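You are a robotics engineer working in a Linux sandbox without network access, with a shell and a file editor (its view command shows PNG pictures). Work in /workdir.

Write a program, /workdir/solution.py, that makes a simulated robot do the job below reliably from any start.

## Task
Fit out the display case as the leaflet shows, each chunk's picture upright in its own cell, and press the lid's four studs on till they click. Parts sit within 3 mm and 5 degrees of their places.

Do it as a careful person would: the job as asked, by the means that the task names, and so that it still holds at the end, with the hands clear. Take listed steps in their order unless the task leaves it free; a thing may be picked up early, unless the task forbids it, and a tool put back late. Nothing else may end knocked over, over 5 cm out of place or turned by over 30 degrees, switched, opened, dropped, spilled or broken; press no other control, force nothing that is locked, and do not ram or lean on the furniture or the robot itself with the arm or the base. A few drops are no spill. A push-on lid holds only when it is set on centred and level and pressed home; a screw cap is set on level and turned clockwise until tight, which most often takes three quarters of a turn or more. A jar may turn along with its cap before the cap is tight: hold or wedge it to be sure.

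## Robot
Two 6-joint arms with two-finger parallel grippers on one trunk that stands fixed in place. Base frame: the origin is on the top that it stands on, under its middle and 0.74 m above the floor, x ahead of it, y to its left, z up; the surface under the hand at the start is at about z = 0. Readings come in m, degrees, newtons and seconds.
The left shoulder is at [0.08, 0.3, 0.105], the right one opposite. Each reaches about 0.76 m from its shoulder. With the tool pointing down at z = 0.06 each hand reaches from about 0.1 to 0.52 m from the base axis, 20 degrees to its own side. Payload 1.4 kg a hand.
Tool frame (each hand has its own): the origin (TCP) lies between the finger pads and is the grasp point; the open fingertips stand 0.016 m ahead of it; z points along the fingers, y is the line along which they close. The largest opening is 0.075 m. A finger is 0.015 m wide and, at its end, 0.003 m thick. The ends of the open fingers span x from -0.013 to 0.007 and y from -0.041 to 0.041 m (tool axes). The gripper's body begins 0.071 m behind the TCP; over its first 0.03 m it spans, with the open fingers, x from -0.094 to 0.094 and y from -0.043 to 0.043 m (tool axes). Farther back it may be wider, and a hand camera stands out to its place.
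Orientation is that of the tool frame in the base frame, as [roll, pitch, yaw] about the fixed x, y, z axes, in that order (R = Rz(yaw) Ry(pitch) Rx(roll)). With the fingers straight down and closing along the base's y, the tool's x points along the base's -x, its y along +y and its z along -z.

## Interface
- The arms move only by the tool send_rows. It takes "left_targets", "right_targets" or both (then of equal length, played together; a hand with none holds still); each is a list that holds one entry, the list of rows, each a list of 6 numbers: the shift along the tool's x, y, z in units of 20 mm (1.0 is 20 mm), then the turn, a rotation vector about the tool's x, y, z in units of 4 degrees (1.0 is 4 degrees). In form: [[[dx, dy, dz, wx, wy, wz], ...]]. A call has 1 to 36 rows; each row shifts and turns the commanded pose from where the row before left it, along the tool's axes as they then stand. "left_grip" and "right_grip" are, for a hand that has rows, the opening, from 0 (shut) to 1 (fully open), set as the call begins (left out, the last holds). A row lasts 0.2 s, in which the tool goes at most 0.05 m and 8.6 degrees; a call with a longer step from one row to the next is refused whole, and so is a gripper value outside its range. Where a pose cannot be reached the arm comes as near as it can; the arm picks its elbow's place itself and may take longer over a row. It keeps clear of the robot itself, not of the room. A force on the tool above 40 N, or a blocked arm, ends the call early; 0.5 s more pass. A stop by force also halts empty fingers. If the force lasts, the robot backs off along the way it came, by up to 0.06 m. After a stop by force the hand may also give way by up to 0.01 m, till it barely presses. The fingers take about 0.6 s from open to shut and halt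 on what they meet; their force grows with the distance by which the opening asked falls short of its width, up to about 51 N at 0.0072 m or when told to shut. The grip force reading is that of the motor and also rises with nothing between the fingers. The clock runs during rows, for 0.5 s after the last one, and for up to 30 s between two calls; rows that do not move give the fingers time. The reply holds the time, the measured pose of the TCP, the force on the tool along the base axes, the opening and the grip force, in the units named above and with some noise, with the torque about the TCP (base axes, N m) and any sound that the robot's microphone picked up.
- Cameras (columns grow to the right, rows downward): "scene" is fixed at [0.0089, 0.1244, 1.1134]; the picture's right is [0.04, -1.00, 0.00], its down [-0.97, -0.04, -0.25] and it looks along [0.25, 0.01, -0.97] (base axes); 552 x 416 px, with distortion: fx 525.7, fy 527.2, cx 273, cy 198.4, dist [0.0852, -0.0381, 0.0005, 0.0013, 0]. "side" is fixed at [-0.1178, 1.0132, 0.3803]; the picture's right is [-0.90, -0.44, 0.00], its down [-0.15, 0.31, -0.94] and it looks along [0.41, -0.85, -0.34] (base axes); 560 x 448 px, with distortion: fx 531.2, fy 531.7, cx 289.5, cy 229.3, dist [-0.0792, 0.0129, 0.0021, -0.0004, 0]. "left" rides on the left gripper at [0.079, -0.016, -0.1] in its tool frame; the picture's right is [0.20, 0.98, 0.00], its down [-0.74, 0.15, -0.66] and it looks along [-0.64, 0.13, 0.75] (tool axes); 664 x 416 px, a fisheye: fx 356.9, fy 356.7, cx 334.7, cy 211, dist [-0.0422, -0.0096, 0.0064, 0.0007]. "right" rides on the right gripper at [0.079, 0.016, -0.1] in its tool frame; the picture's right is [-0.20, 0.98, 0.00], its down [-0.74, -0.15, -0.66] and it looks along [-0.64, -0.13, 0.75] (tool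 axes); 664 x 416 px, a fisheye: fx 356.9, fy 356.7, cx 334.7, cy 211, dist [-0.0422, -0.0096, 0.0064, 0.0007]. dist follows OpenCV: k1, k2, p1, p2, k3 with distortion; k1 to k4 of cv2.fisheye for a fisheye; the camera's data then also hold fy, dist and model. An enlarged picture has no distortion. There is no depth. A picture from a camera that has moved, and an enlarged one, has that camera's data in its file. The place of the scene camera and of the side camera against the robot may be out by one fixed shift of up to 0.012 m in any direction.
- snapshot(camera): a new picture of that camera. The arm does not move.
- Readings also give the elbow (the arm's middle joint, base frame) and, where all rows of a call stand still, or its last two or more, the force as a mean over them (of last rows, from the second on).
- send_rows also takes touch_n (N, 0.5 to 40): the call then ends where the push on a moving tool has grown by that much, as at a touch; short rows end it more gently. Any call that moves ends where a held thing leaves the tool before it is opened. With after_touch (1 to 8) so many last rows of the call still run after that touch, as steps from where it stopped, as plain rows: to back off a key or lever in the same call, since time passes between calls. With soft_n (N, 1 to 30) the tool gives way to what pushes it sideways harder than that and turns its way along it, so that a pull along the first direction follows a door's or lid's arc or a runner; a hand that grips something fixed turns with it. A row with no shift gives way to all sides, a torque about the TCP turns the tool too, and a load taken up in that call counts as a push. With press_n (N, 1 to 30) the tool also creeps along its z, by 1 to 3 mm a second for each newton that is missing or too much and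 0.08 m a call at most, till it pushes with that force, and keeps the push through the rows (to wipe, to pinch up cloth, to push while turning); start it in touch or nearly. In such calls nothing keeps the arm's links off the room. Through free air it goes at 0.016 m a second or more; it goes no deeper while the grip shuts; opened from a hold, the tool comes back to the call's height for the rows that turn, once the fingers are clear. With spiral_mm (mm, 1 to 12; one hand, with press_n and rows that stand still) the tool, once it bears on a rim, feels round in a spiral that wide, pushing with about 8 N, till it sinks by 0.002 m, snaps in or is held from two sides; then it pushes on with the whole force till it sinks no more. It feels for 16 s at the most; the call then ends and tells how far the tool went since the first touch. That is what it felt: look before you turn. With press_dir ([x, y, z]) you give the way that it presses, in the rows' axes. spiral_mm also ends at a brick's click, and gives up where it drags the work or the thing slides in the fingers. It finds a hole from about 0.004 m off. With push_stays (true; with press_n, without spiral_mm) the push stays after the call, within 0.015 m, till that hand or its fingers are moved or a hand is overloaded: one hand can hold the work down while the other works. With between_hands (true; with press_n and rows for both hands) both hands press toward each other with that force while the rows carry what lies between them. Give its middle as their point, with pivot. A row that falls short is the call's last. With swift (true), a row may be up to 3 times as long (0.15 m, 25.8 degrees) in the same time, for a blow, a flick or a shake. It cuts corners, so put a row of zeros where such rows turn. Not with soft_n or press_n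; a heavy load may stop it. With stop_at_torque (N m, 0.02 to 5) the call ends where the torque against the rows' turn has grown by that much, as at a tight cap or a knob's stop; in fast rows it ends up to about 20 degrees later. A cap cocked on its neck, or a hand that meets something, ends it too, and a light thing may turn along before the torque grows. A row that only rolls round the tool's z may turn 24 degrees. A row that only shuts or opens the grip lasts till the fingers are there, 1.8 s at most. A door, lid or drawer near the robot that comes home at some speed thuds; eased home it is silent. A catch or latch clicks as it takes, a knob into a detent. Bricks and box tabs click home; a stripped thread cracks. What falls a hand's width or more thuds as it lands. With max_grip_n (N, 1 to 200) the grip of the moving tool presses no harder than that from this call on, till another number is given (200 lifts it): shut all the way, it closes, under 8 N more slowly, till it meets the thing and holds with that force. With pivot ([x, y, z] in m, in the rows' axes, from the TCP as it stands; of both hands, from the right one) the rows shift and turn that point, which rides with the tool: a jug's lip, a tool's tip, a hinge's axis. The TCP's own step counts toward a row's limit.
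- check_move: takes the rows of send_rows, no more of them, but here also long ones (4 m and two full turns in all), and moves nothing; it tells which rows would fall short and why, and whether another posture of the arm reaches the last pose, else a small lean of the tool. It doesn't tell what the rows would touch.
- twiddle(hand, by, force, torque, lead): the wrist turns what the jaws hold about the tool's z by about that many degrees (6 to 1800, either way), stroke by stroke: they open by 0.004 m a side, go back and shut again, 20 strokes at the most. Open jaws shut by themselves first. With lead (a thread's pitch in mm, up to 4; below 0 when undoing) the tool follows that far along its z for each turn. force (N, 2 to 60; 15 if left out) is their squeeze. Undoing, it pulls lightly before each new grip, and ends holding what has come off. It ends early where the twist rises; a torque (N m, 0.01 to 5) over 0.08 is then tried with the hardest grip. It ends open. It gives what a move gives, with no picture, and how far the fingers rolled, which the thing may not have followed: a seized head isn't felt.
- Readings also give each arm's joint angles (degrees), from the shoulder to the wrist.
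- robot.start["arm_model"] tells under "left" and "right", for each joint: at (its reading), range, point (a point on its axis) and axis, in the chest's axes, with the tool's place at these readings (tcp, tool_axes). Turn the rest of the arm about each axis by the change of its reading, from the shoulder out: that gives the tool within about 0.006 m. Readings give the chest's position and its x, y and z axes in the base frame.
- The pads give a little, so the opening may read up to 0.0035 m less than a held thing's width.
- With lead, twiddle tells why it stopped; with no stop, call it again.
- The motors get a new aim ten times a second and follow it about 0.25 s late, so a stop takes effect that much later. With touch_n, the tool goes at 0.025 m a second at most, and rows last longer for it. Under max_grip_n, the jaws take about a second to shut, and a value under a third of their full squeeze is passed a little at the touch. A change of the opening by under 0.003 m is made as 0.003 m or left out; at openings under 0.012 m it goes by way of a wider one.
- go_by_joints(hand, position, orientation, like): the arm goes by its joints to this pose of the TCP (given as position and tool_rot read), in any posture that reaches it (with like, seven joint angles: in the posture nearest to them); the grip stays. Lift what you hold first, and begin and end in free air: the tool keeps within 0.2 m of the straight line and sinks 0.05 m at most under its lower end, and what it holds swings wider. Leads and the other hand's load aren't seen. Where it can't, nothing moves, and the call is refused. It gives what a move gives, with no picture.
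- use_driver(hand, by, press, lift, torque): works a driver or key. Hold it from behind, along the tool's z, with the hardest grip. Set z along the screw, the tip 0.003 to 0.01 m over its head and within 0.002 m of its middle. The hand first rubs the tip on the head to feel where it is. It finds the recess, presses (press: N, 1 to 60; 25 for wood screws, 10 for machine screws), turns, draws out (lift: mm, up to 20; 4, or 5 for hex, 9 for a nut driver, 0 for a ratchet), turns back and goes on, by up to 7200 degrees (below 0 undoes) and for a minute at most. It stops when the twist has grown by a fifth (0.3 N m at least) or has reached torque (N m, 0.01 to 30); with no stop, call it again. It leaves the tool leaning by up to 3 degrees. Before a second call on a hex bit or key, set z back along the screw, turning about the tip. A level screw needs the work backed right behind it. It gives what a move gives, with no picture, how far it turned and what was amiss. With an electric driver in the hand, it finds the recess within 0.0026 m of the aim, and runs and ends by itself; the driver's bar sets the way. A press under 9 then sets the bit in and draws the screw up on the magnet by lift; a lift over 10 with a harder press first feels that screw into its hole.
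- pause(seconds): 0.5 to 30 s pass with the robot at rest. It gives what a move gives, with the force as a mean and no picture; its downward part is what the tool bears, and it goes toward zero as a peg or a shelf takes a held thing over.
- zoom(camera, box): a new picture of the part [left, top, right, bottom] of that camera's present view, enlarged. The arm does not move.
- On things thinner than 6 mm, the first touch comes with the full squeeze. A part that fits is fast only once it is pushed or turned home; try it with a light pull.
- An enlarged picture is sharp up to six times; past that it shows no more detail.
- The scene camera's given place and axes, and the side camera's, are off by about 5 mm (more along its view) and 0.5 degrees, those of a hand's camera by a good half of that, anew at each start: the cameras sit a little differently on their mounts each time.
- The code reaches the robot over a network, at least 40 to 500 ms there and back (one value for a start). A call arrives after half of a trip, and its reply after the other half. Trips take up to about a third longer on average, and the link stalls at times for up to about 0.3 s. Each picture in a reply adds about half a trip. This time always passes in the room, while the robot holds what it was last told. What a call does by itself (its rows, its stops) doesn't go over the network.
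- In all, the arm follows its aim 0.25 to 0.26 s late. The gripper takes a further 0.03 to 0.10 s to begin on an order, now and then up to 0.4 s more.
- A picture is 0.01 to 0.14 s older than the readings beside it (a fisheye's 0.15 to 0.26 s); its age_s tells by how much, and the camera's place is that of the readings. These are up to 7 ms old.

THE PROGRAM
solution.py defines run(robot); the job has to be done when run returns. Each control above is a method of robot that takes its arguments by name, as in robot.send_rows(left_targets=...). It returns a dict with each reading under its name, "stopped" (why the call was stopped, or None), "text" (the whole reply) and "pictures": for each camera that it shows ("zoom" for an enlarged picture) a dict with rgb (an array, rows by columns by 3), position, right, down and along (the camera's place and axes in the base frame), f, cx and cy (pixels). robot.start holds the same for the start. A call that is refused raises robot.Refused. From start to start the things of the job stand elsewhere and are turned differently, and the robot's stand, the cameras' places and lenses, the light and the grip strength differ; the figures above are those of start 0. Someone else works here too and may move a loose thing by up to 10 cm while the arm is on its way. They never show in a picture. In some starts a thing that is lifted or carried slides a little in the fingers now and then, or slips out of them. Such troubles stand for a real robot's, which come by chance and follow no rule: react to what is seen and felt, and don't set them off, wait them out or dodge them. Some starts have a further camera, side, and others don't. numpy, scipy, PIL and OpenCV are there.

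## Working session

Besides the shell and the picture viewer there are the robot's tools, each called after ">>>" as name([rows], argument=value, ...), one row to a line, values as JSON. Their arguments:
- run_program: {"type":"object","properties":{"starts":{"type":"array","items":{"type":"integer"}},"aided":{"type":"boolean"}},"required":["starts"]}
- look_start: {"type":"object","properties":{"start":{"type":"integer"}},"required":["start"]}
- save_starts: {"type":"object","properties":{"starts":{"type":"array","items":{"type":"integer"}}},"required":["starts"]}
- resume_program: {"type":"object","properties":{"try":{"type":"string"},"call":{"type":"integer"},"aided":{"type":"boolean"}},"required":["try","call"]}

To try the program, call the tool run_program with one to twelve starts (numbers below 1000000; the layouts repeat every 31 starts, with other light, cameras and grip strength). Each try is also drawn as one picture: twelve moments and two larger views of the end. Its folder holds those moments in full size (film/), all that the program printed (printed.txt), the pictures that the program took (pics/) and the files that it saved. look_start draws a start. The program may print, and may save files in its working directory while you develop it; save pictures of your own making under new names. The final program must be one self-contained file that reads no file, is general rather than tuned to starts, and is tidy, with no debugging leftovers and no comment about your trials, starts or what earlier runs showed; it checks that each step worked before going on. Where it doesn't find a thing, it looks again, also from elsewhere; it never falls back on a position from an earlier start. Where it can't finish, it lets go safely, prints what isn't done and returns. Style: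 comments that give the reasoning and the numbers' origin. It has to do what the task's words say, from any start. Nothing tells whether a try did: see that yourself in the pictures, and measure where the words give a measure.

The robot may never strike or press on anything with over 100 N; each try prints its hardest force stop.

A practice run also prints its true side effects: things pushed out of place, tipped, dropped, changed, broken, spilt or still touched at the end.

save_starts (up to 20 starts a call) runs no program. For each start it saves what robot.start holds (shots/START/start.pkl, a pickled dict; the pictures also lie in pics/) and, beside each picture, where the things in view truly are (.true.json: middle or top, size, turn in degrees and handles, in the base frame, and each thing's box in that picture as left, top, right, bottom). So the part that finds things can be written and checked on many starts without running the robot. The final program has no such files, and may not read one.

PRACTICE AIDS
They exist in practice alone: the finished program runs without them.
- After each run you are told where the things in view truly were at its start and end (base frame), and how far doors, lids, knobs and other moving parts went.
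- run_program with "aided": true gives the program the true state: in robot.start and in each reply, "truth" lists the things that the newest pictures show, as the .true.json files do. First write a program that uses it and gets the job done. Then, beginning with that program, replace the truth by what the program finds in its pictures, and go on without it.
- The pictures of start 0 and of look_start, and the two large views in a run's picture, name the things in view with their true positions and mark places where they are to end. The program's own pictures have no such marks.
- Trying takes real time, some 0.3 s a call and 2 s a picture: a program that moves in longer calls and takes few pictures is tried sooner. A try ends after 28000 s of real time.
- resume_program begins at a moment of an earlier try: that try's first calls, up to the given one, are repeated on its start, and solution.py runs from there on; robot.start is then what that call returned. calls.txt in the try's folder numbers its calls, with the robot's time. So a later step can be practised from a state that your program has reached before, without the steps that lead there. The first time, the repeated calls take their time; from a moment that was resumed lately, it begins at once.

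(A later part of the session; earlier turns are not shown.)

```bash
cd /workdir && cat src/90_job*
```

```text
# ---------------------------------------------------------------- the job

DETOUR = 2.5        # the cost of putting a part down and taking it anew; a hand tilted by 22 degrees costs 1
BEARS = 9           # newtons; an upward force on a hand beyond this is more than its joints' friction

# How a divider is threaded in: one end is dipped and rubbed till it finds its slot; pushed to that slot's back, it sets
# the other end right. Key rows: number, shift lengthwise, each end's height over the rim (mm), how widely each is rubbed.
THREADING = np.array([(0, 0, 6, 6, 0, 0), (4, 2.5, 2, 12, 0, 0), (9, 2.5, -2, 9, 0.3, 0), (15, 2.5, -3, 8, 1, 0),
                      (24, 2.5, -4, 7, 1, 0), (28, 2, -7, 6, 0.3, 0), (35, -3, -7, 6, 0.3, 0), (38, -3.5, -7, 2, 0, 0),
                      (43, -4, -7, -2, 0, 0.3), (49, -4, -7, -3, 0, 1), (58, -4, -7, -4, 0, 1), (64, -1, -8, -8, 0, 0)])


class Job(Room):
    def __init__(self, robot):
        super().__init__(robot)
        self.case = case = Case(self.belief, "case", None)
        self.leaflet, self.rack = Leaflet(self.belief, "leaflet", LEAFLET), Rack(self.belief, "rack", None)
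        self.dividers = [LongDivider("long divider", case, pose(FLOOR * UP), self.rack, RACK_SEATS[0])]
        self.dividers += [ShortDivider(f"short divider {k}", case, standing(x * CELL_PITCH, 0, np.pi / 2, FLOOR),
                                       self.rack, RACK_SEATS[k]) for k, x in enumerate((0, -1, 1), 1)]
        self.chunks = [ChunkPart(colour, case, standing((k % 4 - 1.5) * CELL_PITCH, (0.5 - k // 4) * ROW_PITCH, 0, FLOOR))
                       for k, colour in enumerate(CHUNKS)]
        self.lid = LidPart("lid", case, pose(RIM * UP))
        self.studs = [Stud(f"stud {k}", Pin(case, place), pose(LID_THICKNESS * UP)) for k, place in enumerate(PINS, 1)]
        self.parts = self.dividers + self.chunks + [self.lid] + self.studs      # in the leaflet's order
        self.regroup()
        self.things = [self.case, self.leaflet, self.rack] + self.parts
        self.front_known = False

    def regroup(self):
        """A divider that is not being dealt with counts as a part of the rack or case that it stands in."""
        for holder, shape in (self.rack, rack_shape), (self.case, case_shape):
            holder.shape = shape([(d.shape, d.local) for d in self.dividers if d.parent is holder and not d.known])

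    # ---- finding things

    def survey(self):
        picture = self.overview()
        self.search([thing for thing in self.things if thing not in self.dividers], picture)
        if self.case.known:
            self.read_nameplate(picture)

    def search(self, wanted, picture, area=TABLE):
        """Find these things in a picture and, as long as any is missing, through the hands' cameras."""
        unseen = from_above(picture, 0, 0.03, np.clip(area, *self.mat))[0].reshape(-1, 3)
        for _ in range(15):
            wanted = [thing for thing in wanted if not self.find(thing, picture, area)]
            if not wanted or not len(unseen):
                break
            picture, shown = self.look_from_elsewhere(unseen)
            if picture is None:
                break
            self.take_bearings(picture, wanted)
            unseen = unseen[~shown]
        return not wanted

    def take_bearings(self, picture, missing):
        """A hand's camera may be degrees off. The known things in its view set it right, lest they be taken for missing ones."""
        for thing in [self.case, self.rack] + self.chunks + self.studs:
            if thing.known and thing.parent is self.belief and thing not in missing:
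                picture.T, points = self.cameras[picture.camera].T, carry(thing.T, thing.shape.spread_points(1, 0.03))
                covered = self.hidden(picture.camera, points, self.solids([thing], self.arms))
                if (picture.inside(picture.pixel(points), 20) & ~covered).mean() > (0.3 if thing is self.case else 0.7):
                    self.measure(thing, picture, spread(0.2 * MM, 0))

    def read_nameplate(self, picture):
        """Settle which long side is the front, if either shows well: the brass plate is yellower than the wood beside it."""
        picture.T, eye = self.cameras[picture.camera].T, (inverse(self.case.T) @ picture.T)[:3, 3]
        side = np.sign(eye[1])
        x = np.r_[np.arange(-38, 39, 2), np.arange(55, 94, 2), np.arange(-93, -54, 2)]
        points = carry(self.case.T, box(x, [72 * side], (14, 17, 20)))
        uv = picture.pixel(points)
        shows = picture.inside(uv) & ~self.hidden(picture.camera, points, self.solids([self.case], self.arms))
        plate = np.repeat(np.abs(x) < 45, 3)
        if unit(eye - [0, 0.072 * side, 0])[1] * side < 0.3 or min(shows[plate].mean(), shows[~plate].mean()) < 0.3:
            return
        blue = tint(picture.sample(uv))[:, 1]
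        yellower = np.median(blue[shows & ~plate]) - np.median(blue[shows & plate])
        trace("nameplate", picture.camera, side, yellower)
        self.front_known = yellower > 0.25 or abs(yellower) < 0.08
        if self.front_known and (yellower > 0.25) == (side > 0):
            self.case.local = self.case.local @ HALF_TURN
            self.belief.loosen(self.case, np.zeros((6, 6)), [-1, -1, 1, -1, -1, 1])

    def find_front(self):
        points = box(range(-75, 76, 15), (-72, 72), (17,))
        for _ in range(4):
            if self.front_known:
                return
            picture, shown = self.look_from_elsewhere(carry(self.case.T, points), np.outer(np.sign(points[:, 1]), self.case.T[:3, 1]))
            if picture is None:
                break
            if self.track(self.case, picture):
                self.read_nameplate(picture)
                points = points[~shown]
            else:
                self.find_again(self.case)
        if not self.front_known:
            raise Setback("the nameplate was not seen")

    def track(self, thing, picture):
        """Measure a thing where it is expected, or else a good way around there."""
        slacks = (spread([size, size, 0], [0, 0, size / thing.shape.radius]) for size in (0.3 * MM, 8 * MM))
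        return self.measure(thing, picture, *(in_own_axes(thing.T, slack) for slack in slacks))

    def find_again(self, thing):
        """Look for a thing that is not where it was: nearby first, then all over the table."""
        near = thing.surroundings()
        corners = block(near[:, 0], near[:, 1], (0, 0.04))
        for arm in self.arms:
            if not arm.load:
                self.park(arm, np.vstack([circle(share * (0.15 + thing.reach), 0) for share in (0.1, 0.25, 0.4, 0.6, 1)]) + thing.T[:3, 3])
        if not self.search([thing], self.close_up("scene", corners), near) and not self.search([thing], self.sharp_scene()):
            thing.handled = thing in self.parts         # something may have knocked it over
            raise Setback(f"the {thing.name} was not found")

    def sight(self, thing, picture):
        """Measure a thing on the table from the hand. If it has been moved, find it and have the step planned anew."""
        expected = thing.T
        if not self.track(thing, picture) and not self.find(thing, picture, thing.surroundings()):
            self.find_again(thing)
            raise Setback(f"the {thing.name} was not where it had been")
        self.expect(thing, expected)

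    def expect(self, thing, T):
        change = apart(T, thing.T)
        if length(change[:3]) > 0.025 or length(change[3:]) > 25 * DEG:
            raise Setback(f"the {thing.name} was not where it had been")

    # ---- choosing hand and grip

    def rate(self, part, arm, T, rise, gap):
        """For each of these tool poses, the cost of holding the part there and of getting there from above."""
        cost = arm.strain(T) + arm.strain(over(T, rise)) + arm.strain(shifted(T, rise * UP)) / 9
        able = np.flatnonzero(np.isfinite(cost))
        checks = [(T, 0.3 * MM, 3 * MM), (over(T, rise), 3 * MM, 0.02)]
        if isinstance(part.lie, Cornered):      # a little higher, the table no longer counts as the nearest thing
            checks.append((shifted(T, 0.01 * UP), 0, 0.011))
        for poses, least, plenty in checks if len(able) else ():
            room = self.clearance(arm, joints_for(arm.side, poses[able]), gap, without=[part], beside=[])
            cost[able] += np.where(room > least, 2 * np.maximum(1 - room / plenty, 0) ** 2, np.inf)
        return cost

    def rise_of(self, part):
        return part.depth if part.handled else 0.02 if part.shape.radius > 0.05 else 0.004

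    def seat_costs(self, part):
        """For each hand and each grip on the upright part, the cost of bringing it to its seat."""
        lie, costs = part.upright, []
        for arm in self.arms:
            seats = [part.seat] if part in self.studs else part.seats
            each = np.array([self.rate(part, arm, part.site.T @ seat @ lie.grips, part.depth, lie.width[1] + MM) for seat in seats])
            if part in self.studs:      # round, so any grip at the same tilt serves for all
                each = np.tile(each.reshape(len(part.seats), -1), len(part.seats))
            costs.append(each.min(0) + part.fitting_costs)
        return np.array(costs)

    def onward_costs(self, part):
        """For each hand and each grip on a part as it lies, the cost of going on from there."""
        if isinstance(part.lie, Cornered):
            return np.zeros((2, len(part.lie.grips)))
        if isinstance(part.lie, Tipped):
            return np.array([[0 if part.lie.can_roll(grip) else np.inf for grip in part.lie.grips]] * 2)
        seating = self.seat_costs(part)
        if part.lie is part.upright:
            return seating
        passing = [(taking_over(grip, part.upright.grips) + part.upright.costs).min() for grip in part.lie.grips]
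        return passing + np.minimum(seating.min(1, keepdims=True)[::-1], DETOUR)        # the other hand then fits it

    def plan(self, part, aside):
        """The hand, grip and opening to take a part with and, if it is to go aside or cannot well go on from there,
        the pose on the table to bring it to first: from there it is taken anew, by either hand. None if no grip fits."""
        best, least = None, np.inf
        for lie, opening, cost in part.ways_to_take():
            if cost < least:
                taking = np.array([self.rate(part, arm, part.T @ lie.grips, self.rise_of(part), opening) for arm in self.arms]) + lie.costs
                if cost + taking.min() < least:
                    best, least = (lie, opening, taking), cost + taking.min()
        if not best:
            return None
        lie, opening, taking = best
        part.lie = lie
        onward = self.onward_costs(part)
        direct = taking + (np.inf if aside else onward)
        relay = direct.min() > taking.min() + DETOUR and self.relay(
            part, (lie.T @ lie.grips, taking), (lie.T @ lie.grips, onward + lie.costs), direct.min() - DETOUR)
        if not relay and np.isinf(direct.min()):
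            raise Setback(f"no hand can bring the {part.name} any further")
        k, g, spot = relay or (*np.unravel_index(direct.argmin(), direct.shape), None)
        trace("plan", part.name, "at", part.T[:3, 3], "taking %.2f direct %.2f" % (taking[k, g], direct.min()), self.arms[k].side, "tilt %.0f" % (180 - lean_of(part.T @ lie.grips[g]) / DEG), None if spot is None else spot[:2, 3])
        return self.arms[k], lie.grips[g], opening, spot @ lie.T if relay else None

    def relay(self, part, leaving, retaking, bound=np.inf):
        """The cheapest hand, grip and spot on the mat to leave a part at for taking it anew, if any is under the bound.
        Each of the two is given as tool poses over the spot, and their costs so far for each hand."""
        if np.isinf(leaving[1].min() + retaking[1].min()):
            return None
        spots, crowding = self.free_spots(part)
        rough, best = crowding.copy(), None
        for grips, costs in leaving, retaking:
            useful = costs < costs.min() + 1.0
            rough += np.hstack([arm.strain(spots[:, None] @ grips[some]) + cost[some]
                                for arm, some, cost in zip(self.arms, useful, costs)]).min(1)
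        for count, s in enumerate(np.argsort(rough)[:150]):
            if rough[s] >= bound or (count > 8 and bound < rough[s] + 0.5):
                break
            first, second = (costs + [self.rate(part, arm, spots[s] @ grips, 0.02, part.lie.opening) for arm in self.arms]
                             for grips, costs in (leaving, retaking))
            if first.min() + second.min() + crowding[s] < bound:
                bound, best = first.min() + second.min() + crowding[s], (*np.unravel_index(first.argmin(), first.shape), spots[s])
        return best

    def free_spots(self, part):
        """Poses on the mat where a part could be put down, and a cost for being near other things or far off."""
        turns = range(0, 360, 30) if part not in self.studs else range(0, 360, 45)
        spots = np.array([standing(x, y, yaw * DEG) for x in np.arange(0.15, 0.5, 0.035)
                          for y in np.arange(-0.49, 0.6, 0.035) for yaw in turns])
        way = np.linalg.norm(spots[:, None, :2, 3] - [part.T[:2, 3], self.case.T[:2, 3]], axis=2)
        foot = np.unique((carry(part.lie.T, part.shape.spread_points(1, 0.035)) * [1, 1, 0]).round(6), axis=0) + 2 * MM * UP
        points = foot @ spots[:, :3, :3].transpose(0, 2, 1) + spots[:, None, :3, 3]
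        room = np.minimum(points[..., :2] - self.mat[0], self.mat[1] - points[..., :2]).min((1, 2))
        for shape, T in self.solids([part]):
            near = (room > 0.02) & (np.linalg.norm(spots[:, :3, 3] - carry(T, shape.middle), axis=1) < shape.radius + part.shape.radius + 0.05)
            room[near] = np.minimum(room[near], shape.clearance(T, points[near]).min(1))
        free = room > 0.02
        return spots[free], (np.maximum(1 - room / 0.05, 0) + 0.5 * way.sum(1))[free]

    # ---- taking, handing over and putting down

    def take(self, arm, part, grip, opening):
        lie, rise = part.lie, self.rise_of(part)
        self.travel(arm, joints_for(arm.side, over(part.T @ grip, rise)), opening)
        self.sight_part(arm, part)
        # A second look with the fingertips just above the part leaves only a short way to go blind.
        T = part.T @ grip
        clear = carry(lie.T, part.shape.corners)[:, 2].max() + 8 * MM - ((lie.T @ grip)[2, 3] - 0.016)
        near = shifted(T, min(rise, clear) * UP + max(clear - rise, 0) * T[:3, 2] / T[2, 2])
        arm.move(near)
        self.sight_part(arm, part)
        if part in self.studs:
            self.track(part, self.close_up(arm.side, carry(part.T, STUD.corners)))
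        T = part.T @ grip
        arm.move(shifted(T, min(rise, clear) * UP), T, step=0.008)
        held = self.close_on(arm, part, lie, grip)
        self.raise_hand(arm, rise)
        if not held:
            part.known = False
< truncated lines 248-547 >
...HEIGHT)))
        raise Setback(f"the {divider.name} did not go down into its slots")

    def level(self, arm, rest):
        """Press a divider that may have tipped in the fingers down just beside its seat, where it comes to lie level."""
        part = arm.load
        sunk = max(-self.height_over(part, rest), 0) + 5 * MM
        for _ in range(2):      # if it has tipped, one end is in twice as deep as its middle
            self.lift_out(arm, sunk)
        arm.move(self.tool_at(part, rest, sunk), step=0.008)
        self.press(arm, 6, [arm.command] * 12)
        part.loosen([MM, 0, 2 * MM], [0, 6 * DEG, 0])
        trace("level", as_six(inverse(rest) @ inverse(self.case.T) @ part.T) / U_)
        part.assume(part.site, rest, [0.1, 0.1, 0.3 * MM], [1.0, 0.1 * DEG, 1.0])
        arm.move(shifted(arm.T, 6 * MM * UP))

    def set_in(self, arm, seat):
        """Lower a chunk into its cell. If it drifts as it touches down, aim off by that and try again."""
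        part, drift = arm.load, np.zeros(3)
        arm.move(self.tool_at(part, seat, part.depth))
        self.see_both(arm)
        arm.move(self.tool_at(part, seat, part.depth), self.tool_at(part, seat, 6 * MM))
        for tolerance in np.array([0.75, 0.8, 0.9, 1.1, 3]) * MM:
            self.line_up(arm, shifted(seat, -drift), 2.5 * MM, 0.6 * MM)
            self.press(arm, 2)
            if abs(self.height_over(part, seat)) > 6 * MM:
                break
            part.loosen([0, 0, MM], 0)          # the floor tells its height better than the size of its picture does
            part.assume(self.case, seat, [0.1, 0.1, 0.2 * MM], 1.0)
            self.see_both(arm)
            off = self.off_seat(part, seat) * [1, 1, 0]
            trace("down", as_six(inverse(seat) @ inverse(part.site.T) @ part.T) / U_)
            if np.abs(off).max() < tolerance:
                return
            drift += 0.6 * off.mean(0)
        raise Setback(f"the {part.name} did not come down on its place")

    def lay_on(self, arm, seat):
        """Rub the lid about on the pins till its holes find them, whereupon the hand carries its weight again.
        It is then only lowered to the rim: rubbed or pressed there, it would jolt the case under the loose chunks."""
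        for size in np.array([1.5, 2, 2.5, 3.5]) * MM:
            self.line_up(arm, seat, PIN_TOP - RIM + 6 * MM, 1.2 * MM)
            arm.move(self.tool_at(self.lid, seat, PIN_TOP - RIM + 2 * MM), free=False)
            arm.send(self.wiggle(arm, size, 36, sink=8 * MM))
            trace("shallow", as_six(inverse(seat) @ inverse(self.case.T) @ self.lid.T) / U_)
            if arm.bearing < 0.3:
                drop = (1.5 * MM - self.height_over(self.lid, seat)) * UP
                arm.send(arm.commands_near([shifted(arm.T, min(k / 5, 1) * drop) for k in range(1, 8)]))
            trace("pressed", as_six(inverse(seat) @ inverse(self.case.T) @ self.lid.T) / U_)
            if self.height_over(self.lid, seat) > 3.3 * MM:     # with one end stuck on top of its pins, it would be 6 mm
                self.press(arm, 1, self.wiggle(arm, 1.5 * MM, 18))
            self.see_both(arm)
            trace("after wiggle", as_six(inverse(seat) @ inverse(self.case.T) @ self.lid.T) / U_)
            if self.height_over(self.lid, seat) < 3.3 * MM:
                return
            self.lift_out(arm, 0.02)    # higher up, the sheet's edges stand out against the mat again
            self.see_both(arm)
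        raise Setback("the lid did not go down over its pins")

    def has_clicked(self, part):
        """The studs go on in their order, so the clicks heard so far tell which are home."""
        return part in self.studs[:max(sum(arm.clicks for arm in self.arms), 0)]

    def push_till_click(self, arm, stud, forces):
        start, pin = arm.T, stud.site.T[:3, 3]
        for force in forces:
            skidded = length(apart(start, arm.T)[:3]) > 9 * MM
            if not (skidded or self.has_clicked(stud)):
                arm.lean_on(pin, force)
                trace("leant", force, apart(start, arm.T) / U_, arm.felt[3:])
        if arm.bearing > 28:        # easing off begins with a last little push
            arm.lean_on(pin, 22)
        arm.ease_off()
        trace("eased", apart(start, arm.T) / U_, arm.felt[3:])

    def slip_on(self, arm, seat, radius):
        """Set a stud down at its pin, and then round about, till it slips over it and so stands 5 mm lower than on top.
        It is lifted in between, since rubbing it about would drag the case from under the loose chunks."""
        stud, top, drift = arm.load, PIN_JUT, np.zeros(3)
        arm.move(self.tool_at(stud, seat, 0.028))
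        self.see_both(arm)
        eye = (inverse(stud.site.T) @ arm.camera.T)[:3, 3]
        for k, aside in enumerate([0, 0, *circle(radius, 0, round(4.5 * radius / MM))]):
            # If the pin's top is met higher than it seemed to be, it lies nearer along the camera's line of sight.
            aim = aside + (top - PIN_JUT) * eye / eye[2]
            self.line_up(arm, shifted(seat, aim - drift), PIN_JUT + 4.5 * MM, 0.5 * MM)
            arm.move(self.tool_at(stud, shifted(seat, aim - drift), PIN_JUT + 1.5 * MM), free=False)
            self.press(arm, 3, [arm.command] * 12)
            off = self.off_seat(stud, seat).mean(0)
            trace("touch", off / MM, "aim", aim / MM, k)
            if off[2] < top - 3 * MM or self.has_clicked(stud):
                return True
            top = max(top, off[2]) if k else off[2]
            drift += (off - aim) * [1, 1, 0] / (k + 1)      # the wrist's friction makes the hand come down askew
        return False

    def click_on(self, arm, seat):
        if not any(self.slip_on(arm, seat, radius * MM) for radius in (1.3, 2.4)):
            raise Setback(f"the {arm.load.name} did not go over its pin")
        self.push_till_click(arm, arm.load, (11, 17, 22, 26, 28))       # any harder, it slides in the fingers

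    def press_home(self, stud):
        """Press a stud that needs more than a grip can give with the shut fingertips, as upright as may be."""
        tools = stud.site.T @ stud.seat @ stud.lie.grips
        costs = np.array([self.rate(stud, arm, tools, stud.depth, 0) for arm in self.arms]) + 2.5 * stud.lie.costs + stud.fitting_costs
        k, g = np.unravel_index(costs.argmin(), costs.shape)
        if np.isinf(costs[k, g]):
            stud.fitted = False
            raise Setback(f"no hand can press the {stud.name}")
        arm, R = self.arms[k], tools[g, :3, :3]
        # Their lowest edge goes on the stud's middle. Leaning by over 17 degrees it would skid off, so then
        # their end faces go on the stud's rim.
        low = np.clip(-60 * R[2, 0], -4.5, 4.5)
        tip = np.array([0.5 + low, 0, 15.5] if abs(R[2, 0]) < 0.3 else [0.75 - low, 0, 17.5]) * MM

        def tool(height):
            return pose(carry(stud.site.T @ stud.seat, (0.016 + height) * UP) - R @ tip, R)

        self.travel(arm, joints_for(arm.side, tool(0.03)), 0)
        self.sight_part(arm, stud)
        if length(apart(stud.site.T, stud.T)[:2]) > 8 * MM or stud.lie is not stud.upright:
            stud.fitted = False
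            raise Setback(f"the {stud.name} is not on its pin")
        for _ in range(2):
            arm.settle(tool(9 * MM))
            self.sight(self.case, self.picture(arm.side))
        self.press(arm, 4)
        trace("thumb", apart(tool(0), arm.T) / U_)
        if length(apart(tool(2 * MM), arm.T)[:3]) < 7 * MM:
            self.push_till_click(arm, stud, (12, 20, 26, 31, 35))       # the robot stops at 40 N
        arm.move(shifted(arm.T, 0.03 * UP))
        if not self.has_clicked(stud):
            arm.shunned.append(joints_for(arm.side, tools[g]))
            raise Setback(f"the {stud.name} did not click")

    def lid_is_down(self, picture, seat):
        """From above its height shows poorly, so see whether it fits better down on the rim or up on the pins."""
        fits = []
        for height, slack in (0, 1.5 * MM), (PIN_TOP - RIM, 8 * MM):
            cov = spread([slack, slack, MM], [0.5 * DEG, 0.5 * DEG, slack / 0.2])
            self.lid.reset(self.case, shifted(seat, height * UP), cov)
            fits.append(self.fit(self.lid, picture, cov))
        down, up = fits
        return down.share > 0.55 and down.count > up.count

    def check_seated(self, arm, part, seat):
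        picture = self.picture(arm.side)
        self.sight(self.case, picture)
        if part is self.lid:
            sits = self.lid_is_down(picture, seat)
        else:       # the hand has felt a divider or stud go home, so a poor view of them is no cause for doubt
            seen = self.track(part, picture) or part not in self.chunks
            sits = self.has_clicked(part) or (seen and (np.abs(self.off_seat(part, seat)) < part.tolerance).all())
        trace("left", self, part, seat)
        if not sits:
            raise Setback(f"the {part.name} does not sit in its place")

    def place(self, part):
        if part in self.dividers and part.parent is self.rack:
            part.known = True
            self.regroup()
        arm = self.fetch(part)
        if part is self.lid:                # its edges show well only against the bare mat
            self.see_load(arm, self.picture(arm.side))
        seat = self.bring(arm)
        if part in self.dividers:
            self.slot_in(arm, seat)
        elif part in self.chunks:
            self.set_in(arm, seat)
        elif part is self.lid:
            self.lay_on(arm, seat)
        else:
            self.click_on(arm, seat)
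        self.let_go(arm)
        self.check_seated(arm, part, seat)
        part.fitted = True
        if part not in self.chunks:         # its seat holds it more exactly than it can be seen
            part.reset(part.site, seat, spread([0.3 * MM, 0.3 * MM, 2 * MM if part in self.studs else 0], 0.2 * DEG))
        if part in self.dividers:
            part.known = False
            self.regroup()

    def inspect_chunks(self, limit=2.7 * MM):
        """Look the chunks over; one that has strayed from its place no longer counts as fitted.
        The limits are the task's 3 mm and 5 degrees less my error of measuring."""
        unseen = list(self.chunks)
        for _ in range(3):
            picture, shown = self.look_from_elsewhere(np.array([carry(chunk.T, CHUNK_HEIGHT * UP) for chunk in unseen]))
            if picture is None:
                return
            self.sight(self.case, picture)
            for chunk in list(itertools.compress(unseen, shown)):
                chunk.loosen([2 * MM, 2 * MM, 0], [0, 0, 2 * DEG])
                if self.track(chunk, picture):
                    unseen.remove(chunk)
                    off = apart(chunk.seat, chunk.local)
                    trace("inspected", chunk.name, off / U_)
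                    chunk.fitted = length(off[:2]) < limit and abs(off[5]) < 4.5 * DEG
                elif not self.lid.fitted:       # through the lid, glare may hide it
                    chunk.fitted = False
            if not unseen:
                return

    def lift_lid(self):
        for _ in range(8):
            if self.lid.parent in self.arms:
                self.set_aside(self.lid.parent)
            if not self.lid.known:
                self.find_again(self.lid)
            if self.lid.T[2, 3] < 5 * MM:
                return
            self.take_up(self.lid, aside=True)
        raise Setback("the lid could not be put aside")

    def close_case(self):
        """The chunks stand loose, and a jolt as the lid goes on may shift them. So they are looked over before and after,
        with some of their tolerance kept in hand for the jolts that are yet to come."""
        for attempt in range(4):
            if attempt:
                self.persist(self.lift_lid)
            self.persist(self.inspect_chunks, 1.8 * MM)
            for part in self.chunks + [self.lid]:
                self.persist(self.install, part)
            self.persist(self.inspect_chunks, (2.1 + 0.2 * attempt) * MM)
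            if all(chunk.fitted for chunk in self.chunks):
                return

    def install(self, part):
        part.fitted &= part.parent is part.site         # unless it has been found elsewhere since
        if not part.fitted and not self.has_clicked(part):
            self.place(part)
        if part in self.studs and not self.has_clicked(part):
            self.press_home(part)

    # ---- getting over setbacks

    def back_off(self):
        """Raise the hands, and note if one has lost what it held."""
        for arm in self.arms:
            if arm.has_lost_load():
                arm.load.rest_at(standing(*arm.load.T[:2, 3]), 0.1, 1.0, arm.load.upright)
                arm.load.known, arm.load = False, None
            if arm.T[2, 3] < CARRY_HEIGHT - 0.02:
                with contextlib.suppress(Setback):
                    self.raise_hand(arm, 0.03)

    def persist(self, step, *args):
        """Try a step again after each setback; after every second one, with the part gripped anew."""
        for attempt in range(16):
            try:
                if attempt:
                    self.back_off()
                for arm in self.arms:
                    if arm.load and attempt % 2 == 0:
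                        self.set_aside(arm)
                return step(*args)
            except (Setback, self.robot.Refused) as setback:
                reason = str(setback)
                trace("setback", reason, self)
        raise Setback(reason)

    def work(self):
        self.calibrate_scene_camera(self.lenses["scene"])
        for arm in self.arms:
            self.calibrate_camera(arm)
        self.persist(self.survey)
        self.persist(self.find_front)
        for part in self.dividers + self.chunks:
            self.persist(self.install, part)
        self.close_case()
        for stud in self.studs:
            self.persist(self.install, stud)
        self.persist(self.inspect_chunks)

    def finish(self):
        """Let go of anything still held, fold the arms away, and tell what is left to do."""
        for arm in self.arms:
            with contextlib.suppress(Setback):
                self.persist(self.park, arm)
            if arm.load:        # no spot was found for it, so it is lowered gently onto whatever is below
                for _ in range(4):
                    self.press(arm, 2, [arm.command] * 30)
                arm.grip(arm.load.lie.opening)
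                arm.load = None
                self.back_off()
        return [part.name for part in self.parts if not (self.has_clicked(part) if part in self.studs else part.fitted)]


def run(robot):
    job = Job(robot)
    try:
        job.work()
    except Setback as setback:
        print(f"Giving up: {setback}.")
        job.back_off()
    undone = job.finish()
    print("Not fitted: " + ", ".join(undone) if undone else "The display case is fitted out and its studs have clicked.")
```

```bash
cd /workdir && sed -n 245,552p src/90_job*
```

```text
        self.raise_hand(arm, rise)
        if not held:
            part.known = False
            raise Setback(f"the fingers missed the {part.name}")

    def raise_hand(self, arm, rise):
        in_case = arm.load and (np.abs((inverse(self.case.T) @ arm.load.T)[:2, 3]) < [2 * CELL_PITCH, ROW_PITCH]).all()
        if in_case:
            self.lift_out(arm, rise)
        arm.withdraw(0 if in_case else rise)

    def lift_out(self, arm, rise):
        """Lift a part straight up. If it binds in the case, that comes along with its 5 N and is set down again."""
        part = arm.load
        arm.move(shifted(arm.T, rise * UP), step=0.008)
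        if arm.bearing < -part.weight - 2.7:
            self.press(arm, 9, [arm.command] * 24)
            self.case.loosen([5 * MM, 5 * MM, 0], [0, 0, 2 * DEG])
            self.let_go(arm)
            raise Setback(f"the {part.name} is stuck in the case")

    def close_on(self, arm, part, lie, grip):
        """Shut the fingers on a part. If they do not meet it, they open again."""
        T, opening = part.T @ grip, arm.gap
        if arm.bearing < BEARS and length(apart(arm.T, T)[:3]) > 1.2 * MM:
            arm.move(T)
        for _ in range(4):
            if arm.bearing > BEARS:     # the fingertips have come down on the mat
                arm.move(shifted(arm.T, 1.5 * MM * UP))
        trace("at grasp", apart(arm.T, T) / U_)
        arm.grip(0)
        part.handled = True
        if not lie.width[0] - 2 * MM < arm.gap < lie.width[1] + 2 * MM:
            arm.grip(opening)
            arm.loosen(0.5 * DEG)       # what misled me may have led me to correct the arm wrongly, too
            self.belief.loosen(part, in_own_axes(part.T, spread([5 * MM, 5 * MM, 0], [0, 0, 0.1])))
            return False
        part.ride_on(arm)
        arm.load, part.lie, part.shape, part.fitted = part, lie, lie.shape, False
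        part.settle_in(inverse(grip))
        return True

    def sight_part(self, arm, part):
        picture = self.picture(arm.side)
        if part.parent is not self.belief:
            self.sight(self.rack if part.parent is self.rack else self.case, picture)
        self.sight(part, picture)
        if part.in_doubt:       # from afar, the ways in which a part may lie look much alike
            T = part.T
            if part in self.studs:
                picture = self.close_up(arm.side, carry(T, STUD.spread_points(1.8)))
            self.choose(part, [(picture, *guess) for guess in [(T, part.lie, DEG), *part.lies_at(T @ inverse(part.lie.T))]])
            part.in_doubt = False
            self.expect(part, T)

    def see_load(self, arm, picture):
        """Measure how the part lies in the hand, where it may have slid. Where the fingers hide it, their gap must do."""
        part = arm.load
        if arm.has_lost_load():
            raise Setback(f"the {part.name} has slipped from the hand")
        own = adjoint(inverse(part.local))
        self.measure(part, picture, *(own @ spread(np.array([size, 0.1, size]) * MM, np.array([0.1, 1.2 * size, 0.1]) * DEG) @ own.T
                                      for size in (0.5, 4)))
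        trace("in hand", part.name, as_six(part.local) / U_)

    def put_down(self, arm, rest):
        part = arm.load
        self.travel(arm, joints_for(arm.side, over(rest @ inverse(part.local), 0.02)))
        self.see_load(arm, self.picture(arm.side))
        T = rest @ inverse(part.local)
        arm.move(shifted(T, 0.02 * UP), shifted(T, 3 * MM * UP), step=0.008, free=False)
        self.press(arm, 2)
        on_edge = part in self.dividers and part.lie is part.upright
        if on_edge:         # barely open, the fingers keep it from toppling till it has stopped rocking
            arm.grip(arm.gap + 5 * MM)
        arm.grip(part.lie.opening)
        arm.load, off = None, apart(rest, part.T) * [1, 1, 0, 0, 0, 1]
        part.rest_at(advanced(rest, off), 2 * MM, 2 * MM / part.shape.radius)
        part.known = part.lie is part.upright
        arm.withdraw(0.02)
        if on_edge:
            part.known = self.fit(part, self.picture(arm.side), spread(MM, DEG)).share > 0.65

    def set_aside(self, arm):
        """Put down what a hand holds where it can best go on to its seat; a tipped part is rolled over, if it can be."""
        part, grip = arm.load, inverse(arm.load.local)
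        only_this = np.array([[0 if one is arm else np.inf] for one in self.arms])
        retaking = part.upright.grips, np.minimum(self.seat_costs(part), 50) + part.upright.costs
        rests = [part.lie.rolled(grip)] * 3 if isinstance(part.lie, Tipped) else []
        for rest in rests + [part.lie.T] * 3:
            jutting = max(MM - carry(rest @ grip, finger_corners(part.lie.opening, 1)[0])[:, 2].min(), 0)
            relay = self.relay(part, (shifted(rest @ grip, (jutting + MM) * UP)[None], only_this), retaking)
            if relay and self.may_go(arm, relay[2] @ rest @ grip):
                return self.put_down(arm, relay[2] @ rest)
        raise Setback(f"there is no spot to put the {part.name} on")

    def drag_clear(self, part):
        """Draw a part that lies too close to something for any grip into the open, under the shut fingertips."""
        lie, height = part.lie, carry(part.lie.T, part.shape.corners)[:, 2].max() * UP
        costs = np.array([self.rate(part, arm, shifted(part.T, height) @ lie.grips, 0.03, 0) + 3 * lie.costs for arm in self.arms])
        k, g = np.unravel_index(costs.argmin(), costs.shape)
        if np.isinf(costs[k, g]):       # half hidden and from afar, it may have seemed to lie where it does not
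            picture, _ = self.look_from_elsewhere(carry(part.T, part.shape.corners))
            part.known = picture is not None and self.find(part, picture, part.surroundings())
            raise Setback(f"no hand can reach the {part.name}")
        arm, in_doubt = self.arms[k], part.in_doubt
        self.travel(arm, joints_for(arm.side, over(shifted(part.T, height) @ lie.grips[g], 0.03)), lie.opening)
        self.sight_part(arm, part)
        if in_doubt:            # seen from close by, it may turn out to have room after all
            return
        ways = np.vstack([circle(far * MM, 0, 16) for far in (5, 10, 15, 22, 30)])
        points = carry(part.T, part.shape.spread_points(1)) + ways[:, None] + 0.014 * UP
        room = np.min([np.minimum(shape.clearance(T, points), 0.02) for shape, T in self.solids([part])], 0)
        way = ways[np.argmin(((0.02 - room) ** 2).mean(1))]
        T = shifted(part.T, height) @ lie.grips[g]
        arm.move(shifted(T, 0.03 * UP), shifted(T, 4 * MM * UP), step=0.008, gap=0)
        self.press(arm, 2)
        self.press(arm, 2, arm.commands_near([shifted(arm.T, share * way) for share in np.linspace(0.1, 1.1, 12)]))
        trace("dragged", way / MM, apart(T, arm.T) / U_)
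        part.rest_at(shifted(part.T, way), 0.01, 0.2)
        part.known = False
        arm.withdraw(0.03)

    def meeting(self, giver):
        """A pose in the air to hold a part out in, and the grip with which the other hand is to take it there."""
        part, taker, back = giver.load, self.other(giver), pose(-0.08 * UP)
        draws = np.random.default_rng(0).uniform([0.18, -0.15, 0.13, -np.pi, -0.9, -1.5], [0.48, 0.15, 0.3, np.pi, 0.9, 1.5], (20000, 6))
        poses = np.tile(np.eye(4), (len(draws), 1, 1))
        poses[:, :3, 3], poses[:, :3, :3] = draws[:, :3], about(2, draws[:, 3]) @ about(1, draws[:, 4]) @ about(0, draws[:, 5])

        def cost(arm, T):       # a camera that looks down sees the part against the mat
            return arm.strain(T) + arm.strain(T @ back) + 2 * (T @ arm.camera.local)[..., 2, 2]

        giving = cost(giver, poses @ inverse(part.local)) + 3 * draws[:, 2]
        poses, giving, grips = poses[np.argsort(giving)[:2000]], np.sort(giving)[:2000], part.upright.grips
        seating = np.minimum(self.seat_costs(part)[self.arms.index(taker)], 2 * DETOUR) + part.upright.costs
        costs = giving[:, None] + cost(taker, poses[:, None] @ grips) + seating + taking_over(inverse(part.local), grips)
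        for index in np.argsort(costs, None)[:min(600, np.isfinite(costs).sum())]:
            T, grip = poses[index // len(grips)], grips[index % len(grips)]
            gives, takes = joints_for(giver.side, T @ inverse(part.local)), joints_for(taker.side, T @ grip @ [np.eye(4), back])
            if (self.clearance(taker, takes, part.upright.opening, without=[part], beside=giver.solids(gives)) > [0.007, 0.02]).all():
                if self.clearance(giver, gives[None], giver.gap, (part, part.local), beside=[])[0] > 0.025:
                    trace("meeting", costs.ravel()[index], as_six(T) / U_, gives / DEG, takes[0] / DEG)
                    return gives, takes[1], grip
        raise Setback(f"the hands cannot meet to pass the {part.name}")

    def hand_over(self, giver):
        """Pass a divider that is held by its edges to the other hand, which takes it by its faces."""
        part, taker = giver.load, self.other(giver)
        gives, waits, grip = self.meeting(giver)
        self.travel(giver, gives)
        self.see_load(giver, self.picture(giver.side))
        self.travel(taker, waits, 0.03)
        try:
            for back in 0.06, 0.035, 0:
                if not self.measure(part, self.picture(taker.side), spread(0.5 * MM, 0.5 * DEG), spread(3 * MM, 3 * DEG)):
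                    giver.shunned.append(gives)
                    raise Setback(f"the {taker.side} hand did not see the {part.name}")
                taker.move(part.T @ grip @ pose(-max(back, 0.03) * UP), part.T @ grip @ pose(-back * UP), step=0.008)
            if not self.close_on(taker, part, part.upright, grip):
                raise Setback(f"the fingers missed the {part.name}")
            giver.load = None
            giver.grip(part.flat.opening)
        finally:
            free = taker if giver.load else giver
            free.move(free.T @ pose(-0.07 * UP))
        return taker

    def take_up(self, part, aside=False):
        """Take a part or, if the plan says so, bring it to a better spot."""
        plan = self.plan(part, aside)
        if not plan:
            return self.drag_clear(part)
        arm, grip, opening, rest = plan
        T = np.array([at @ grip for at in (part.T, rest) if at is not None])
        if self.may_go(arm, *T, *over(T, self.rise_of(part))):
            self.take(arm, part, grip, opening)
            if rest is not None:
                self.put_down(arm, rest)

    def fetch(self, part):
        """Get a part into a hand that can bring it to its seat."""
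        for _ in range(24):
            arm = self.hand_of(part)
            if arm in self.arms and part.lie is part.upright:
                return arm
            if arm in self.arms and part in self.dividers:
                return self.hand_over(arm)
            if arm in self.arms:
                self.set_aside(arm)
            if not part.known:
                self.find_again(part)
            self.take_up(part)
        raise Setback(f"no grip on the {part.name} served")

    # ---- fitting

    def tool_at(self, part, seat, height=0.0):
        return part.site.T @ shifted(seat, height * UP) @ inverse(part.local)

    def off_seat(self, part, seat):
        """How far each corner of a part is from its place (n x 3, in the case's axes)."""
        return carry(inverse(part.site.T) @ part.T, part.shape.corners) - carry(seat, part.shape.corners)

    def see_both(self, arm):
        """Measure the case and the held part. A stud has but a millimetre to spare, so it and its pin are enlarged."""
        part, picture = arm.load, self.picture(arm.side)
        self.sight(self.case, picture)
        if part in self.studs:
            picture = self.close_up(arm.side, np.vstack([carry(T, STUD.corners) for T in (part.T, part.site.T)]))
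            if self.height_over(part, part.seat) > 0.02:        # any lower, the stud hides the pin's top
                part.site.forget()
                self.measure(part.site, picture, spread([MM, MM, 0], 0))
        self.see_load(arm, picture)

    def line_up(self, arm, seat, height, tolerance):
        """Hold the part that high over its seat, looking and correcting until it is within the tolerance."""
        part = arm.load
        for attempt in range(6):
            arm.settle(self.tool_at(part, seat, height))
            self.see_both(arm)
            off = self.off_seat(part, seat)
            trace("line up", as_six(inverse(seat) @ inverse(part.site.T) @ part.T) / U_, np.abs(off[:, :2]).max() / MM)
            if np.abs(off[:, :2]).max() < tolerance + attempt * 0.25 * MM:
                return
        raise Setback(f"the {part.name} could not be lined up")

    def bring(self, arm):
        """Carry the held part to over the handiest of its seats."""
        part, costs = arm.load, []
        for seat in part.seats:
            T = np.array([self.tool_at(part, seat), over(self.tool_at(part, seat), part.depth)])
            costs.append(arm.strain(T).sum())
            if np.isfinite(costs[-1]):
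                room = self.clearance(arm, joints_for(arm.side, T), arm.gap + 4 * MM, without=[part], beside=[])
                costs[-1] += 2 * (np.maximum(1 - room / [3 * MM, 0.02], 0) ** 2).sum()
        for k in np.argsort(costs):
            T = self.tool_at(part, part.seats[k])
            if costs[k] < 16 and self.may_go(arm, T, over(T, part.depth)):
                self.travel(arm, joints_for(arm.side, over(T, part.depth)))
                self.see_both(arm)
                return part.seats[k]
        raise Setback(f"the {part.name} cannot be fitted as it is held")

    def press(self, arm, force, commands=(), **options):
        """Have the robot feel its way straight down till it pushes with this force."""
        down = unit((inverse(arm.command) @ arm.commands_near([shifted(arm.T, -5 * MM * UP)])[0])[:3, 3])
        arm.send([*commands] + [arm.command] * (3 if commands else 7), press_n=force, press_dir=down.tolist(), **options)
        if force > 4:
            arm.ease_off()

    def wiggle(self, arm, size, rows, sink=0.0):
        """Commands that rub the held part's ends to and fro, each at its own pace, so that each passes over
        its slot or pin. The joints' friction swallows up to 2 mm of each stroke."""
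        part, poses = arm.load, []
        for k in range(1, rows + 1):
            one, other, lengthwise = size * min((k + 3) / 16, 1, (rows - k) / 4) * np.sin(np.array([1.57, 1.1, 0.45]) * k)
            change = standing(lengthwise, (one + other) / 2, (one - other) / (2 * part.shape.high[0]), -sink * (k / rows) ** 0.6)
            poses.append(part.T @ change @ inverse(part.local))
        self.case.loosen([MM, MM, 0], [0, 0, 0.3 * DEG])
        return arm.commands_near(poses)

    def threading(self, arm, seat, size):
        """Commands that lead a divider into its slots, the end nearer to the hand first."""
        part, poses = arm.load, []
        end, span = -np.sign(inverse(part.local)[0, 3]), 2 * part.shape.high[0]
        for k in range(1, int(THREADING[-1, 0]) + 1):
            along, *heights = (np.interp(k, THREADING[:, 0], keys) * MM for keys in THREADING.T[1:4])
            swings = [np.interp(k, THREADING[:, 0], keys) * size * np.sin(1.25 * k) for keys in THREADING.T[4:]]
            T = standing(end * along, np.mean(swings), end * (swings[1] - swings[0]) / span, DIVIDER_HEIGHT + np.mean(heights))
            poses.append(self.tool_at(part, seat @ T @ pose(R=about(1, end * (heights[0] - heights[1]) / span))))
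        self.case.loosen([MM, MM, 0], [0, 0, 0.3 * DEG])
        return arm.commands_near(poses)

    def let_go(self, arm):
        part = arm.load
        part.ride_on(part.site)         # before the hand comes free and springs aside
        arm.load = None
        arm.grip(arm.gap + 6 * MM if part in self.dividers + self.chunks else part.lie.opening)
        part.loosen(MM, MM / part.shape.radius)
        if part in self.chunks:
            part.assume(self.case, part.seat, [0.1, 0.1, 0.1 * MM], [0.1 * DEG, 0.1 * DEG, 1.0])
        arm.withdraw(part.depth)

    def height_over(self, part, seat):
        return self.off_seat(part, seat)[:, 2].mean()

    def slot_in(self, arm, seat):
        """A divider goes into its slots with half a millimetre to spare."""
        divider = arm.load
        for size in np.array([3, 3.5, 4, 5]) * MM:
            self.line_up(arm, seat, DIVIDER_HEIGHT + 6 * MM, 1.2 * MM)
            arm.send(self.threading(arm, seat, size))
            trace("shallow", as_six(inverse(seat) @ inverse(self.case.T) @ divider.T) / U_)
            for force in 4, 7, 10:      # held a little askew, it binds on its way down
                self.press(arm, force, self.wiggle(arm, 1.5 * MM, 18))
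                self.see_both(arm)
                trace("after wiggle", as_six(inverse(seat) @ inverse(self.case.T) @ divider.T) / U_)
                if self.height_over(divider, seat) < 8 * MM:        # with one end stuck on the rim, it would be 14 mm
                    return self.press(arm, 12)
                if self.off_seat(divider, seat)[:, 2].max() > DIVIDER_HEIGHT - 8 * MM:
                    break
            self.level(arm, seat @ pose((0, 6 * MM, DIVIDER_HEIGHT)))
        raise Setback(f"the {divider.name} did not go down into its slots")

    def level(self, arm, rest):
        """Press a divider that may have tipped in the fingers down just beside its seat, where it comes to lie level."""
        part = arm.load
```

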